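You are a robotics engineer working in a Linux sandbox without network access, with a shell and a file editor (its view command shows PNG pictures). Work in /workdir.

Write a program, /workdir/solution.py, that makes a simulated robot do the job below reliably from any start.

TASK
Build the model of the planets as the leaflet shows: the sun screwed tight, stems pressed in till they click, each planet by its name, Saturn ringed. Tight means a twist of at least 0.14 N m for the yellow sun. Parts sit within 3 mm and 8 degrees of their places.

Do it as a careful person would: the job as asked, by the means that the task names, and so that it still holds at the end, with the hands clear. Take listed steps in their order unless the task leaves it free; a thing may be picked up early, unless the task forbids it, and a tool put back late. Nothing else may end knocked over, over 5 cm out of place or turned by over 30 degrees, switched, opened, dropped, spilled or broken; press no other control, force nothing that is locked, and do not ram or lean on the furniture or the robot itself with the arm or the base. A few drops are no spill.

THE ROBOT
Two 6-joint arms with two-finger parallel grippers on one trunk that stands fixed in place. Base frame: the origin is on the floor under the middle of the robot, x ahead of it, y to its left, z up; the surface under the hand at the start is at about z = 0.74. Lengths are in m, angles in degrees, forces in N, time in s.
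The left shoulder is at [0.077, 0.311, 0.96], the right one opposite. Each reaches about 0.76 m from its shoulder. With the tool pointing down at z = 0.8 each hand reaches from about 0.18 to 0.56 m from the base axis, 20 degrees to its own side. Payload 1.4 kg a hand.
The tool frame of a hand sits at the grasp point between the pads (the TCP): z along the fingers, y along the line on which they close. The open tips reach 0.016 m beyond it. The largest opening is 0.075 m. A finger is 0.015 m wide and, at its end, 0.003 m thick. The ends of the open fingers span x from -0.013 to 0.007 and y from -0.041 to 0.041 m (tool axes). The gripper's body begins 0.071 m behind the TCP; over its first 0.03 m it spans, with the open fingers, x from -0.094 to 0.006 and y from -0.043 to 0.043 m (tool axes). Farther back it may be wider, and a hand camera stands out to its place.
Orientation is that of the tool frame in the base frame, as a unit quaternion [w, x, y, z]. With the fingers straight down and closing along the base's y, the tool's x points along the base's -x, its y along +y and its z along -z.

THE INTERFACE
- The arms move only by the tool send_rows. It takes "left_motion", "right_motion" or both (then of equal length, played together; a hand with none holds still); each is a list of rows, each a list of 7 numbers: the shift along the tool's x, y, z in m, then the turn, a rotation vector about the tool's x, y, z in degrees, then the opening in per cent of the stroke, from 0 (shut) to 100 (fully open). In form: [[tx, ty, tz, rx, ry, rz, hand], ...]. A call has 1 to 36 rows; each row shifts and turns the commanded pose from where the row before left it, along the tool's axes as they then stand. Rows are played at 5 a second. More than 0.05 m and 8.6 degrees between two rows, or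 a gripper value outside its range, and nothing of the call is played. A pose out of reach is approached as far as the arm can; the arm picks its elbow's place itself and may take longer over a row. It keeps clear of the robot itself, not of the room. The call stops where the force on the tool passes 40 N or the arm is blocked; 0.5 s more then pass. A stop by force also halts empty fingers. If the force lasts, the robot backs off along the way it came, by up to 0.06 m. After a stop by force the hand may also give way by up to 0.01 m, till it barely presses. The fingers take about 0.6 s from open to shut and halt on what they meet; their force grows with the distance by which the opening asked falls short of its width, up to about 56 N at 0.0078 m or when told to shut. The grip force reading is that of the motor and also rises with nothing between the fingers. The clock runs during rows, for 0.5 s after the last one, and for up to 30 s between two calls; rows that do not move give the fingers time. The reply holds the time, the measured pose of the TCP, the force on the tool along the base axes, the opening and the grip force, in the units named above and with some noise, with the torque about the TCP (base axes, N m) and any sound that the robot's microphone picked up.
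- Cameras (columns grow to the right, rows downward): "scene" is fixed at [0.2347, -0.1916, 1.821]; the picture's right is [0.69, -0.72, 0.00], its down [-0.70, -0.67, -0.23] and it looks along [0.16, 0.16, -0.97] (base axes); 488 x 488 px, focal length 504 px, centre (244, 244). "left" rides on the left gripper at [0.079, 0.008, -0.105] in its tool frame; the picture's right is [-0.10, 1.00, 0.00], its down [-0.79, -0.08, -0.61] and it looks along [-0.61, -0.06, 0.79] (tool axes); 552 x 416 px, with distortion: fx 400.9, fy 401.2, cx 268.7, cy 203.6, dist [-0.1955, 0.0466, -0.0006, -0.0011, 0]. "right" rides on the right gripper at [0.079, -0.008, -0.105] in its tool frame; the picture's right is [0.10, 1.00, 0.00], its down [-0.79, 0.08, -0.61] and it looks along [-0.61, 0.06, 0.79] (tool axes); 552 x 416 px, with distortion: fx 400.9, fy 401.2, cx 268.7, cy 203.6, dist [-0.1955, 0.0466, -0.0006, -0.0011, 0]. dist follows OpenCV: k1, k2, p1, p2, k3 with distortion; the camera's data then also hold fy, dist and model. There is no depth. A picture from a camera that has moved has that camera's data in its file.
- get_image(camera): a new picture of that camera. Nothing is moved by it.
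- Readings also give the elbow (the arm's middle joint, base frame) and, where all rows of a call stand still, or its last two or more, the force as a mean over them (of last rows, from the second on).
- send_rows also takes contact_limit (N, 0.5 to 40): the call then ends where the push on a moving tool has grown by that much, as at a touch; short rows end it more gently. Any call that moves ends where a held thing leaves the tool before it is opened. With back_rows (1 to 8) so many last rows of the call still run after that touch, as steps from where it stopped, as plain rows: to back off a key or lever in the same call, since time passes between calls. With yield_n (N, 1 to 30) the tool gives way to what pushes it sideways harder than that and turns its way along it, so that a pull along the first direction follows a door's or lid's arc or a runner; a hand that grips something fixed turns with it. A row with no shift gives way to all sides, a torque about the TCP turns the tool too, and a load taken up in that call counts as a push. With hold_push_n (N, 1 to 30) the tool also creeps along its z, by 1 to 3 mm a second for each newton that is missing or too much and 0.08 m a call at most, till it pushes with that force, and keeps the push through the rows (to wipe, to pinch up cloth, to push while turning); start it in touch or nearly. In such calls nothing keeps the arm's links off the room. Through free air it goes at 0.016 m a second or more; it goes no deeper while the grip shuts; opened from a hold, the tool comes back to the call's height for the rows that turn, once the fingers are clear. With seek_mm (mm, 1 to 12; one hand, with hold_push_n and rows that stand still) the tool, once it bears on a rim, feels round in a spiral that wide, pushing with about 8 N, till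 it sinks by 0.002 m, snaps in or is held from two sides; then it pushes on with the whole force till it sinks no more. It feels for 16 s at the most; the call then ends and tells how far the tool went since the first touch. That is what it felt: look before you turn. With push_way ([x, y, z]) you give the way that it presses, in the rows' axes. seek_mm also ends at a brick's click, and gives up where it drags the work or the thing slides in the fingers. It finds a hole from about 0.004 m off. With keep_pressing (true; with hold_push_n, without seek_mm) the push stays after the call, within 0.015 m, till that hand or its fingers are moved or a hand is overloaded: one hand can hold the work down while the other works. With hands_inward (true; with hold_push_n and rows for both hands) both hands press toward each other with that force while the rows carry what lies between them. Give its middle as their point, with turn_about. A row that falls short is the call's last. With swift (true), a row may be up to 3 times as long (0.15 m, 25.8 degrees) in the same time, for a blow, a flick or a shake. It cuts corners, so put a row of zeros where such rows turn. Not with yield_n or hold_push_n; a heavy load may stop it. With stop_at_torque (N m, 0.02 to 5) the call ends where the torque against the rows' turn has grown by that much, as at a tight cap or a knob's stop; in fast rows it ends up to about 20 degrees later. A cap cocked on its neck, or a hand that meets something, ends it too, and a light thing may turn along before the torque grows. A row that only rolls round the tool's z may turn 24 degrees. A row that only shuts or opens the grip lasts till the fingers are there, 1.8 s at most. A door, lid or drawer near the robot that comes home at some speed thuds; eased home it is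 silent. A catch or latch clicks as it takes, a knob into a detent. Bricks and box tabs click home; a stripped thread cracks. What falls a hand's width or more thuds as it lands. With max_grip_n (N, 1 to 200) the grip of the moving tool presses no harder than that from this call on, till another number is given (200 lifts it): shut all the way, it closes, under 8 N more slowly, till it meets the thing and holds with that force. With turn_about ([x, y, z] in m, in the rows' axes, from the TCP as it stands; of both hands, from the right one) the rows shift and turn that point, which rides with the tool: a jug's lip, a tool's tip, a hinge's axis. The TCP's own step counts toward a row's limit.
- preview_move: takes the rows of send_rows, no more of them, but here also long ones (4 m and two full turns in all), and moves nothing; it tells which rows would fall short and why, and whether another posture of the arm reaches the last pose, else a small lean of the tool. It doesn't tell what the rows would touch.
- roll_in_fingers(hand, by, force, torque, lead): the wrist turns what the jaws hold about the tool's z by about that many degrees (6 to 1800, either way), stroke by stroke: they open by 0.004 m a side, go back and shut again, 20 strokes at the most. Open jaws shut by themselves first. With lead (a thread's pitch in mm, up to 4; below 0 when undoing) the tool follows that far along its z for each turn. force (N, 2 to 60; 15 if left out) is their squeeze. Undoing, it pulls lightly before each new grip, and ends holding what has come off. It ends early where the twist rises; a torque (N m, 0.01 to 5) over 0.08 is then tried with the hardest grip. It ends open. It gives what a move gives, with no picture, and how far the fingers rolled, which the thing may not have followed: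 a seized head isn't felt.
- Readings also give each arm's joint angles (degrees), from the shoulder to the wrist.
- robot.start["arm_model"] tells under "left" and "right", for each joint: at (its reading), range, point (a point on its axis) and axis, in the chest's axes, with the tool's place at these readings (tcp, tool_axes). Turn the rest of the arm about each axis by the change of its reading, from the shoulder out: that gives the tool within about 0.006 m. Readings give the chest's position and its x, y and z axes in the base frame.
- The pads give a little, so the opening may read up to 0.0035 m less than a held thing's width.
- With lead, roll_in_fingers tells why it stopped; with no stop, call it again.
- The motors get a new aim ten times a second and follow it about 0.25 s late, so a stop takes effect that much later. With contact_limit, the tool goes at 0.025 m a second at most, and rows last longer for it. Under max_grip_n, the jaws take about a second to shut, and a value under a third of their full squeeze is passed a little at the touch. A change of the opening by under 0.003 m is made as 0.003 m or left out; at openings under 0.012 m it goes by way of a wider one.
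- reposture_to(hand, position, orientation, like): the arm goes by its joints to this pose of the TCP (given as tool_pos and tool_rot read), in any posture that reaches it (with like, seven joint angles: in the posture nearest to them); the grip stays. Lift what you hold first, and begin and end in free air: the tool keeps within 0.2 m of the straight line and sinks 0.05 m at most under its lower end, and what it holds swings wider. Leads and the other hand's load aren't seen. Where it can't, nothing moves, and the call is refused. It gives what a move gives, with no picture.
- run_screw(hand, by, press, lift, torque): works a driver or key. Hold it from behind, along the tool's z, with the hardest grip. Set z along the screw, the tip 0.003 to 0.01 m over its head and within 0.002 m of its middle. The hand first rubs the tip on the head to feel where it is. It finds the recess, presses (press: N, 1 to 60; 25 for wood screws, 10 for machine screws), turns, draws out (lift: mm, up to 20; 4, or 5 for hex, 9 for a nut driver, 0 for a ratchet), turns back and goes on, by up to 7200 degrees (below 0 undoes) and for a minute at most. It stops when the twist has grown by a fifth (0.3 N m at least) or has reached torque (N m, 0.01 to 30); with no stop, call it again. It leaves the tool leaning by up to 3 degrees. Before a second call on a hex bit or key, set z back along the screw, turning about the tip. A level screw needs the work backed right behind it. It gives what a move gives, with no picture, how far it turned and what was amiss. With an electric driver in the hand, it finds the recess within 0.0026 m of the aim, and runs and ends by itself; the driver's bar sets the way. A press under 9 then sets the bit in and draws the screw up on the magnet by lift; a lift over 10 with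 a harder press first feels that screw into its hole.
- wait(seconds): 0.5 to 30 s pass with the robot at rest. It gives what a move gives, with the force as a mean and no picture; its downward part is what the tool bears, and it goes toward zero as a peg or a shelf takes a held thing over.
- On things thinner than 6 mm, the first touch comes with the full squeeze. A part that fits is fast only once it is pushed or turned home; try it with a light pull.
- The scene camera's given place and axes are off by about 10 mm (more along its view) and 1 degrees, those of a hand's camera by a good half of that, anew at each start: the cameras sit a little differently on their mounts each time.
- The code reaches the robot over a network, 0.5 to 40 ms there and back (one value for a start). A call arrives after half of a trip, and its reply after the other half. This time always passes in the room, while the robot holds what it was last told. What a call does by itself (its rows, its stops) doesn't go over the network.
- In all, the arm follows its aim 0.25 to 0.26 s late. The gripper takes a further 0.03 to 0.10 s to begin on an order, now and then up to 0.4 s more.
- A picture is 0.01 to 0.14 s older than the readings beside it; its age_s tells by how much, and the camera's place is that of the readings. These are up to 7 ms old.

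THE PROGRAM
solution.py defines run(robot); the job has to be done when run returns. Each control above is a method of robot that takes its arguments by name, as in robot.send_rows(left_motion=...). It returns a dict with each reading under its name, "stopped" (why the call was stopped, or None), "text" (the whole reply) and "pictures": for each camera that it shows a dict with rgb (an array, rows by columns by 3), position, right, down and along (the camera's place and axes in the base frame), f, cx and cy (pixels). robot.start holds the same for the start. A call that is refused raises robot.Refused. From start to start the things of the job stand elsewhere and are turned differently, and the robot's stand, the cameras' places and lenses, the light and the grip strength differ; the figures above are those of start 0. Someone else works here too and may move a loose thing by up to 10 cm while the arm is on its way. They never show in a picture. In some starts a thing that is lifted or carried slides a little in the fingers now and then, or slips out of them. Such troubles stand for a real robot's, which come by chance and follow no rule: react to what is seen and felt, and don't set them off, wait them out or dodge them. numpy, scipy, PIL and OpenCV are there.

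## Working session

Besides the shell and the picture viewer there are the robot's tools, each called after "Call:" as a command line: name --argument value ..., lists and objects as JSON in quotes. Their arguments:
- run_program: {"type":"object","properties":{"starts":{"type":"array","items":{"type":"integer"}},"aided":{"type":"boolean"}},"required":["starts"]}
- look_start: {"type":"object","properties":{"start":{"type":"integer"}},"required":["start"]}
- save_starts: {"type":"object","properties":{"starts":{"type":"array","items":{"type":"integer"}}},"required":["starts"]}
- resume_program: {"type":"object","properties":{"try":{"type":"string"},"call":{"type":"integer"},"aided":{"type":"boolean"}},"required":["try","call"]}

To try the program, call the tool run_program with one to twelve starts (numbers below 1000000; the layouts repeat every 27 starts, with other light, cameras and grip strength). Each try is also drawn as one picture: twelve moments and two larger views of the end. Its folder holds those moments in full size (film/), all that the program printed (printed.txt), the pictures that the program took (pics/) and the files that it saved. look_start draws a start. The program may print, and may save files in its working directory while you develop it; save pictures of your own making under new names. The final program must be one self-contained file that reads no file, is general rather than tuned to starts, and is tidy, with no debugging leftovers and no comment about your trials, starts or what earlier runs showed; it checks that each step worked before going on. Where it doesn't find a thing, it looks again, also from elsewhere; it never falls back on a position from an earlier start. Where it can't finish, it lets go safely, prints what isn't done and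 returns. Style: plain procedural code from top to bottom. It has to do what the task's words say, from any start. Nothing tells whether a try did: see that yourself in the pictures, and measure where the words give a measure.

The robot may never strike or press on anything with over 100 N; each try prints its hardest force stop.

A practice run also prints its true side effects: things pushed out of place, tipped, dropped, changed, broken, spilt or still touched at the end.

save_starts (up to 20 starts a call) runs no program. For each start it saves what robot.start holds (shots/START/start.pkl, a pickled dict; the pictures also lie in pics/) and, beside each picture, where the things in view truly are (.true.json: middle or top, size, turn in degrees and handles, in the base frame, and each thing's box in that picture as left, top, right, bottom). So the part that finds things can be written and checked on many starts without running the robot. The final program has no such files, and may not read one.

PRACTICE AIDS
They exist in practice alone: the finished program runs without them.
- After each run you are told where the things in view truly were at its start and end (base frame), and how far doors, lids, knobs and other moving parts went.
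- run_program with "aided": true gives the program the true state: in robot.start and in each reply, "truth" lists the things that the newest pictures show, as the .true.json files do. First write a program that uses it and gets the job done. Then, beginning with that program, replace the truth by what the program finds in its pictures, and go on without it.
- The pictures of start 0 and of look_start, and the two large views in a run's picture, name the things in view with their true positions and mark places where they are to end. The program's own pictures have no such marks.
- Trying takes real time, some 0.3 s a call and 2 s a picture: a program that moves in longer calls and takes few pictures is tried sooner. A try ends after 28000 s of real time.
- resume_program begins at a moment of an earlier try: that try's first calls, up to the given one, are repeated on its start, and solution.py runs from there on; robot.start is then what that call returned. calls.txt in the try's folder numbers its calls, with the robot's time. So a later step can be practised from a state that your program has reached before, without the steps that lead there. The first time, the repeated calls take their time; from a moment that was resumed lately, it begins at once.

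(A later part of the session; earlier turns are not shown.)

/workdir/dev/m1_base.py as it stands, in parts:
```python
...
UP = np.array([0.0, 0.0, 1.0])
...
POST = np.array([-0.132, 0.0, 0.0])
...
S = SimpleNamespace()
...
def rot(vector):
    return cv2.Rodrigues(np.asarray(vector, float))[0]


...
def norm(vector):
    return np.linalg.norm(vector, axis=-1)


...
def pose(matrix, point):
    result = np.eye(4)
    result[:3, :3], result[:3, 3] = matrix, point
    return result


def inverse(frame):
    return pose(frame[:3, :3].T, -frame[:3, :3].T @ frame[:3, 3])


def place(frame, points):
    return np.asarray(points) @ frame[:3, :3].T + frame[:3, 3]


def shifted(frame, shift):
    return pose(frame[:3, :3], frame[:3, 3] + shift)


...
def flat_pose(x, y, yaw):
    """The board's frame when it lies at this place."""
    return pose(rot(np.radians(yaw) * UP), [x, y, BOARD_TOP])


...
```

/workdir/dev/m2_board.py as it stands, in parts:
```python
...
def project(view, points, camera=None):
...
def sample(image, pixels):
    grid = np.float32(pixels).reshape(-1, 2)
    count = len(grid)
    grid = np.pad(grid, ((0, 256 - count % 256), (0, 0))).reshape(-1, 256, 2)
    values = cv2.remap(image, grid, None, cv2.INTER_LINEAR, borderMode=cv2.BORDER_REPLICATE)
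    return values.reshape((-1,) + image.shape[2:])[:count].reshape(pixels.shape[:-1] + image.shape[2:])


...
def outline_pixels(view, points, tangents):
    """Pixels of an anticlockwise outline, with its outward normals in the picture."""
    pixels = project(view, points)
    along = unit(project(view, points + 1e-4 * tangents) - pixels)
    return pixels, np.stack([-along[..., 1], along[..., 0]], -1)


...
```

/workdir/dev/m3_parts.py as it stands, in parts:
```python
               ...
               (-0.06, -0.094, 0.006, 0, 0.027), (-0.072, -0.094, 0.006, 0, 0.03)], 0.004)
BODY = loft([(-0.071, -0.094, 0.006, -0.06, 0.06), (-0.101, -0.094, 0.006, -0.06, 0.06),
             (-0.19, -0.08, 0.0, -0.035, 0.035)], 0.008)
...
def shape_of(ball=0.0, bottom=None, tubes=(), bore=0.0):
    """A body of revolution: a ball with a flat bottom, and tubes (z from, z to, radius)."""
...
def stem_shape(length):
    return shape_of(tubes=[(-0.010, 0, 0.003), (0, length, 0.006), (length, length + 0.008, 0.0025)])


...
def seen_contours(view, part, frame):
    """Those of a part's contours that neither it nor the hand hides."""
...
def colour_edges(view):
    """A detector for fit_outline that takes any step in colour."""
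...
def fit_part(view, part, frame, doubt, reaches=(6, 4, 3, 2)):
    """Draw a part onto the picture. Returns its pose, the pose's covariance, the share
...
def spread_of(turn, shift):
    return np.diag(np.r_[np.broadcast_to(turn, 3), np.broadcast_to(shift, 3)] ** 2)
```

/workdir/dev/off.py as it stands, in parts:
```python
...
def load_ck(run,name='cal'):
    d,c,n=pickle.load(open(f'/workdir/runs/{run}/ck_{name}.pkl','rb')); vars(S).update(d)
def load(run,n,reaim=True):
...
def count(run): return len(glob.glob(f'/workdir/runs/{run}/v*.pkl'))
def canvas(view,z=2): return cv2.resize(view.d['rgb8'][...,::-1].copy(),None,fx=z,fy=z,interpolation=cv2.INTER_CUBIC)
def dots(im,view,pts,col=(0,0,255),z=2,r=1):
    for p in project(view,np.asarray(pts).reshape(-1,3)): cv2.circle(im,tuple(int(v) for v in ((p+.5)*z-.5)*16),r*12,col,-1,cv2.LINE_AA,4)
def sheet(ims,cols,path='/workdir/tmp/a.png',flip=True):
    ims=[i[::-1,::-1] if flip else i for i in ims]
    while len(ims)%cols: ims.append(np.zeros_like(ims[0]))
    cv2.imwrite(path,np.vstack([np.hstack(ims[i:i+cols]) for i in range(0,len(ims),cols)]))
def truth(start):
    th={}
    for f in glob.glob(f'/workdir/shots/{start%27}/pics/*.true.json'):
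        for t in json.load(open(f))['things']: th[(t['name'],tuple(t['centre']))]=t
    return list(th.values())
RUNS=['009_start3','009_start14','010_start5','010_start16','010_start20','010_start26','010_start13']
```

View /workdir/tmp/a.png

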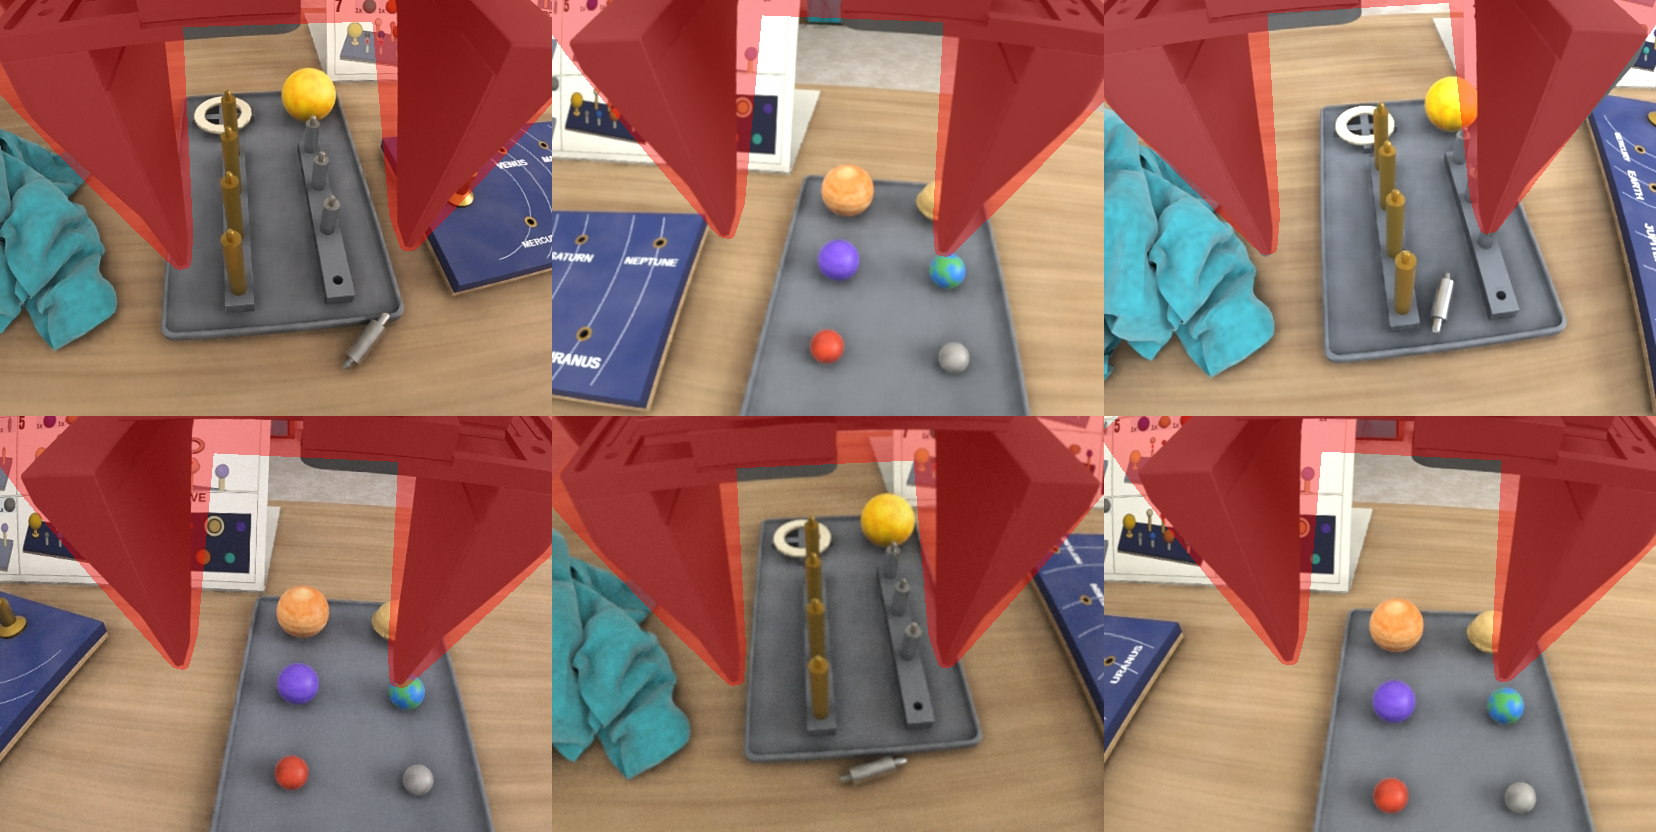

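```bash
cd /workdir/dev; sed -i 's/BODY = loft(\[(-0.071, -0.094/BODY = loft([(-0.064, -0.094/' m3_parts.py
cat > /tmp/t2.py <<'EOF'
exec(open('/workdir/dev/off.py').read())
SH={'grey':(19,17),'red':(21,19),'cream':(25,23),'blue':(26,24),'purple':(30,29),'teal':(31,30),'orange':(44,43),'beige':(36,35)}
res={};cols={}
for run in RUNS:
    load_ck(run); st=int(run.split('start')[1]); th=truth(st); N=count(run)
    views=[load(run,n) for n in range(N-5,N+1)]
    b=[t for t in th if t['name']=='planet board'][0]
    T=S.board@inverse(flat_pose(*b['centre'][:2],b['yaw']))
    wood=np.median(views[0].rgb[40:120].reshape(-1,3),0)
    print(run,'wood',wood.round(),end=' ')
    for t in th:
        k=t['name'].split()[0]
        if k not in SH: continue
        d,h=SH[k]; r=d/2000
        sh=shape_of(r,r-h/1000,[(-0.002,0,0.021)] if k=='beige' else [])
        p=SimpleNamespace(shape=sh,sunk=-1)
        f0=pose(np.eye(3),place(T,np.r_[t['centre'][:2],0.745+h/1000-r]))
        f,D=f0,spread_of(0.01,[0.006,0.006,0.003]); qs=[]
        for v in views[2:]:
            f2,D2,q,vis=fit_part(v,p,f,D+spread_of(0,0.0007),(12,8,5,3,2))
            if q>0.6 and vis>0.8:
                f,D=f2,D2; qs.append(round(q,2)); last=v
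                px=project(v,f[:3,3]); rp=r/norm(f[:3,3]-v.camera[:3,3])*400
                uu,vv=np.meshgrid(np.linspace(-.55,.55,9),np.linspace(-.55,.55,9))
                c=np.median(sample(v.rgb,px+rp*np.stack([uu,vv],-1)).reshape(-1,3),0)
                cols.setdefault(k,[]).append(np.r_[np.log((c[[0,2]]+10)/(c[1]+10)),np.log((c[[0,2]]+10)/(c[1]+10))-np.log((wood[[0,2]]+10)/(wood[1]+10)),c[1],c[1]/wood[1]])
        if not qs: print('none',k); continue
        # radius
        rs=[]
        for v in views[2:]:
            (pt,tg,ow),vis=seen_contours(v,p,f)
            if vis<0.8: continue
            pix,nm=outline_pixels(v,place(f,pt),tg@f[:3,:3].T); o,fd=colour_edges(v)(None,pix,nm,3)
            rs.append(np.mean(o[fd])*norm(f[:3,3]-v.camera[:3,3])/400)
        res.setdefault(k,[]).append(np.r_[(f[:3,3]-f0[:3,3])*1e3,np.mean(rs)*1e3,np.mean(qs)])
    print(np.mean([x[-1] for x in res.values()],0))
for k in res: print(k,np.mean(res[k],0).round(2),np.std(res[k],0).round(2),'|',np.mean(cols[k],0).round(2),np.std(cols[k],0).round(2))
EOF
python3 /tmp/t2.py
```

```text
009_start3 wood [153. 125.  94.] [ 1.7818 -0.5329 -2.9482 -0.0637  0.9117]
009_start14 wood [167. 136. 102.] [ 1.1129  0.9798 -3.7065 -0.0012  0.9354]
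010_start5 wood [162. 134. 103.] [-1.2638 -1.7051 -4.4865 -0.0449  0.9194]
010_start16 wood [149. 121.  93.] [-1.1108  0.0915 -3.9937 -0.0191  0.9342]
010_start20 wood [154. 125.  93.] [ 4.2593  0.7607 -2.478  -0.0634  0.9327]
010_start26 wood [172. 140. 103.] [ 3.1824  0.8196 -2.3469 -0.0453  0.9315]
010_start13 wood [162. 137. 106.] [ 1.5669 -2.0531 -3.4967 -0.0495  0.9121]
grey [ 1.49 -1.11 -3.87 -0.17  0.88] [1.59 0.95 2.66 0.06 0.04] | [  0.01  -0.03  -0.17   0.23 169.5    1.29] [ 0.02  0.01  0.    0.01 12.33  0.09]
cream [-0.01  0.15 -3.23  0.06  1.  ] [2.   0.75 1.63 0.11 0.  ] | [  0.02  -0.18  -0.16   0.08 244.47   1.88] [0.03 0.05 0.03 0.05 9.82 0.12]
blue [ 1.53 -0.66 -2.68 -0.19  0.91] [2.25 1.63 0.84 0.09 0.02] | [ -0.64  -0.06  -0.82   0.19 173.     1.33] [0.02 0.12 0.01 0.12 6.82 0.09]
red [ 1.32 -0.08 -4.65 -0.15  1.  ] [2.22 1.14 0.95 0.07 0.  ] | [ 0.88 -0.28  0.7  -0.02 87.78  0.67] [0.03 0.03 0.02 0.02 6.19 0.05]
orange [ 1.49 -0.48 -2.07 -0.13  0.95] [2.06 1.87 1.57 0.12 0.01] | [  0.36  -0.5    0.18  -0.25 171.5    1.32] [0.04 0.02 0.04 0.02 9.07 0.1 ]
beige [ 2.15 -0.29 -2.99  0.23  0.66] [2.41 1.67 1.13 0.14 0.02] | [  0.15  -0.4   -0.03  -0.15 198.7    1.51] [ 0.02  0.02  0.01  0.01 10.96  0.12]
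teal [ 0.44  0.05 -3.28  0.07  1.  ] [2.17 0.89 1.43 0.09 0.  ] | [ -0.72  -0.04  -0.9    0.22 222.73   1.7 ] [ 0.02  0.02  0.01  0.01 13.17  0.14]
purple [ 1.97  0.28 -4.27 -0.07  0.99] [1.98 1.44 1.33 0.1  0.01] | [ 0.31  0.82  0.13  1.07 97.17  0.75] [0.02 0.02 0.01 0.02 5.45 0.05]
```

```bash
cd /workdir/dev; cat > /tmp/t3.py <<'EOF'
exec(open('/workdir/dev/off.py').read())
res={};cols={};ims=[]
DZ=-0.003
for run in RUNS:
    load_ck(run); st=int(run.split('start')[1]); th=truth(st)
    views=[load(run,n) for n in range(10,16)]
    b=[t for t in th if t['name']=='planet board'][0]
    T=S.board@inverse(flat_pose(*b['centre'][:2],b['yaw']))
    wood=np.median(views[0].rgb[40:120].reshape(-1,3),0)
    ring=[t for t in th if t['name']=='planet ring']
    g=sorted([t for t in th if t['name'][:4]=='long'],key=lambda t:t['centre'][0])[0]
    TR=pose(rot(np.radians(g['yaw']+90)*UP),np.r_[g['centre'][:2],DZ])@pose(np.eye(3),[0.105,-0.03,0])
    items=[('gold',stem_shape(0.06),[-.105+.045*k,.03,.757],0) for k in range(4)]+[('silver',stem_shape(0.03),[-.105+.045*k,-.04,.757],0) for k in range(1,4)]
    items+=[('ring',shape_of(tubes=[(-.002,.002,.029)],bore=.019),[.092,.04,.755],-1),('sun',shape_of(.027,-.025),[.095,-.047,.770],-1),('hole',shape_of(tubes=[(0,0,.0035)]),[-.105,-.04,.757],-1)]
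    items=[(k,sh,place(T@TR,p),su) for k,sh,p,su in items]+[('post',shape_of(tubes=[(.006,.028,.007),(.028,.040,.003)]),place(S.board,POST),0)]
    im=canvas(views[4],2); off=np.zeros(3); out=[]
    for i,(k,sh,p0,su) in enumerate(items):
        p=SimpleNamespace(shape=sh,sunk=su)
        f0=pose(np.eye(3),p0); f,D=shifted(f0,off*(k!='post')),spread_of(0.005,[0.005,0.005,0.003] if i==0 else 0.0015); qs=[];rs=[]
        for v in views[2:]:
            f2,D2,q,vis=fit_part(v,p,f,D+spread_of(0,0.0007),(12,8,5,3,2) if i==0 and not qs else (5,3,2))
            if q>0.45 and vis>0.8:
                f,D=f2,D2; qs.append(round(q,2))
                (pt,tg,ow),vis=seen_contours(v,p,f)
                if v is views[4]: dots(im,v,place(f,pt))
                mid=place(f,[0,0,(sh.top)/2] if k in('gold','silver','post') else [0.024,0,0.002] if k=='ring' else [0,0,0])
                c=np.median(sample(v.rgb,project(v,mid)+np.array([[0,0],[1,0],[-1,0],[0,2],[0,-2]])),0)
                cols.setdefault(k,[]).append(np.r_[np.log((c[[0,2]]+10)/(c[1]+10))-np.log((wood[[0,2]]+10)/(wood[1]+10)),c[1]/wood[1]])
        if not qs: out.append('none '+k); continue
        if i==0: off=f[:3,3]-f0[:3,3]
        res.setdefault(k,[]).append(np.r_[(f[:3,3]-f0[:3,3]-off*[1,1,0]*(k!='post'))*1e3,np.mean(qs)])
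    print(run,off*1e3,out)
    ims.append(im[0:560,100:1000])
for k in res: print(k,np.mean(res[k],0).round(2),np.std(res[k],0).round(2),'|',np.mean(cols[k],0).round(2),np.std(cols[k],0).round(2))
sheet(ims[:4],2)
EOF
python3 /tmp/t3.py
```

```text
009_start3 [-6.419   2.3042  1.2979] []
009_start14 [-0.2049  2.9029 -0.1172] ['none gold', 'none post']
010_start5 [ 2.5879  1.3993 -1.4526] []
010_start16 [ 0.1049 -0.9078 -3.0533] ['none sun']
010_start20 [-1.8844  1.9469 -0.6602] ['none post']
010_start26 [-0.9767  0.8933 -2.2465] ['none post']
010_start13 [0.3096 1.9113 4.3281] ['none gold', 'none silver', 'none silver', 'none sun', 'none hole', 'none post']
gold [ 0.97  0.36 -0.72  0.81] [1.21 1.21 1.77 0.07] | [ 0.04 -0.43  0.61] [0.03 0.04 0.05]
silver [ 1.19 -0.14 -1.32  0.79] [1.08 1.21 1.43 0.06] | [-0.2   0.28  0.67] [0.01 0.02 0.09]
ring [ 2.57  0.86 -0.81  0.57] [1.01 1.49 1.11 0.02] | [-0.14  0.13  1.68] [0.03 0.08 0.36]
sun [ 3.07 -0.44 -0.64  0.94] [0.9  1.56 0.44 0.04] | [-0.01 -1.07  1.65] [0.05 0.27 0.1 ]
hole [-0.12 -0.55 -1.18  1.  ] [1.02 1.05 1.21 0.  ] | [-0.2   0.29  0.17] [0.02 0.02 0.03]
post [ 0.35 -0.37 -0.42  0.8 ] [1.66 0.55 0.51 0.03] | [ 0.05 -0.3   0.52] [0.01 0.03 0.06]
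```

View /workdir/tmp/a.png

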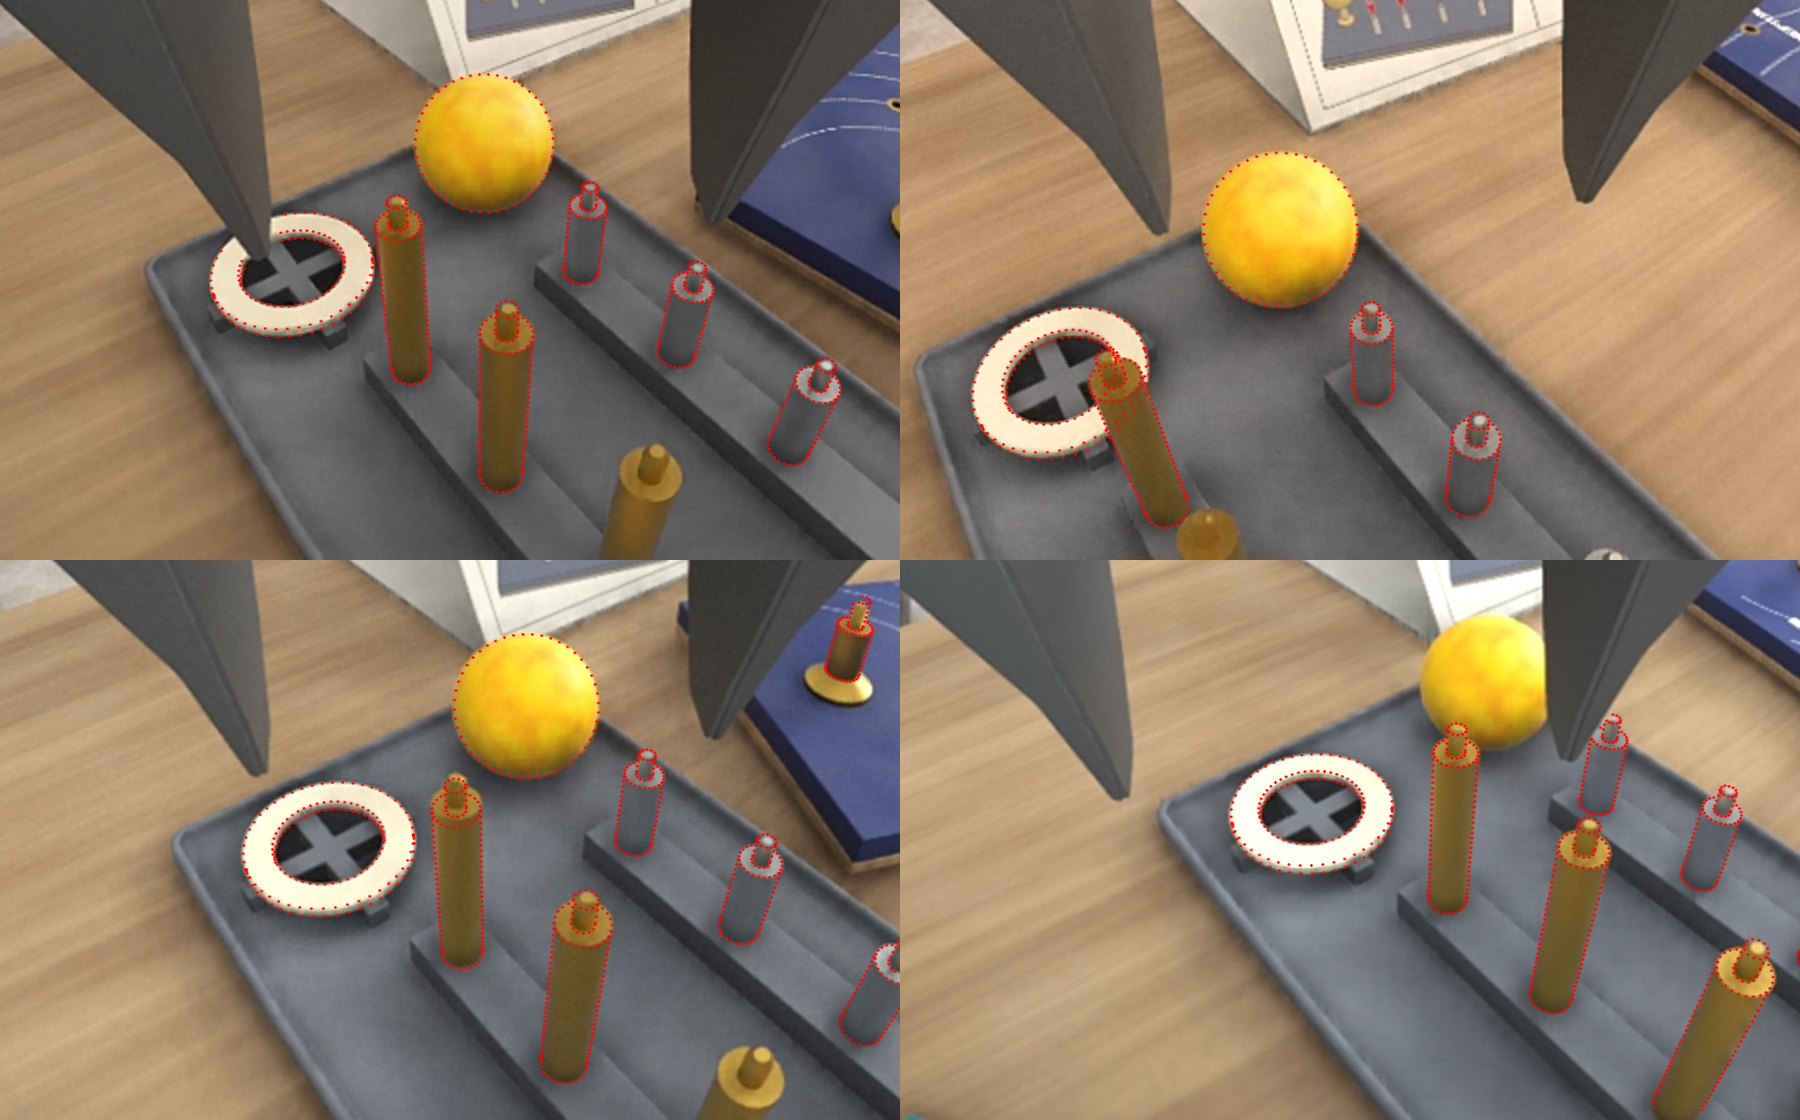

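```bash
cd /workdir/dev; cat > /tmp/t4.py <<'EOF'
exec(open('/workdir/dev/off.py').read())
ims=[]
for run,n,z in (('010_start5',12,.746),('010_start5',15,.746),('010_start5',14,.746),('010_start5',15,.753)):
    load_ck(run); v=load(run,n); th=truth(5)
    b=[t for t in th if t['name']=='planet board'][0]
    T=S.board@inverse(flat_pose(*b['centre'][:2],b['yaw']))
    o=np.array([0.54+.003,0.42+.0014,z])
    x,y=np.meshgrid(np.arange(-150,150,1/3)/1e3,np.arange(-100,100,1/3)/1e3)
    im=np.uint8(np.clip(1.6*sample(v.rgb,project(v,place(T,o+np.stack([x,-y,0*x],-1))))[...,::-1],0,255)).copy()
    for k in range(-140,141,20): cv2.line(im,(450+3*k,0),(450+3*k,600),(0,0,255) if k%100==0 else (0,160,255),1); cv2.putText(im,str(k),(452+3*k,12),0,.4,(255,0,0))
    for k in range(-80,81,20): cv2.line(im,(0,300-3*k),(900,300-3*k),(0,0,255) if k==0 else (0,160,255),1); cv2.putText(im,str(k),(2,298-3*k),0,.4,(255,0,0))
    ims.append(im)
sheet(ims,2,flip=False)
EOF
python3 /tmp/t4.py
```

```text
(no output)
```

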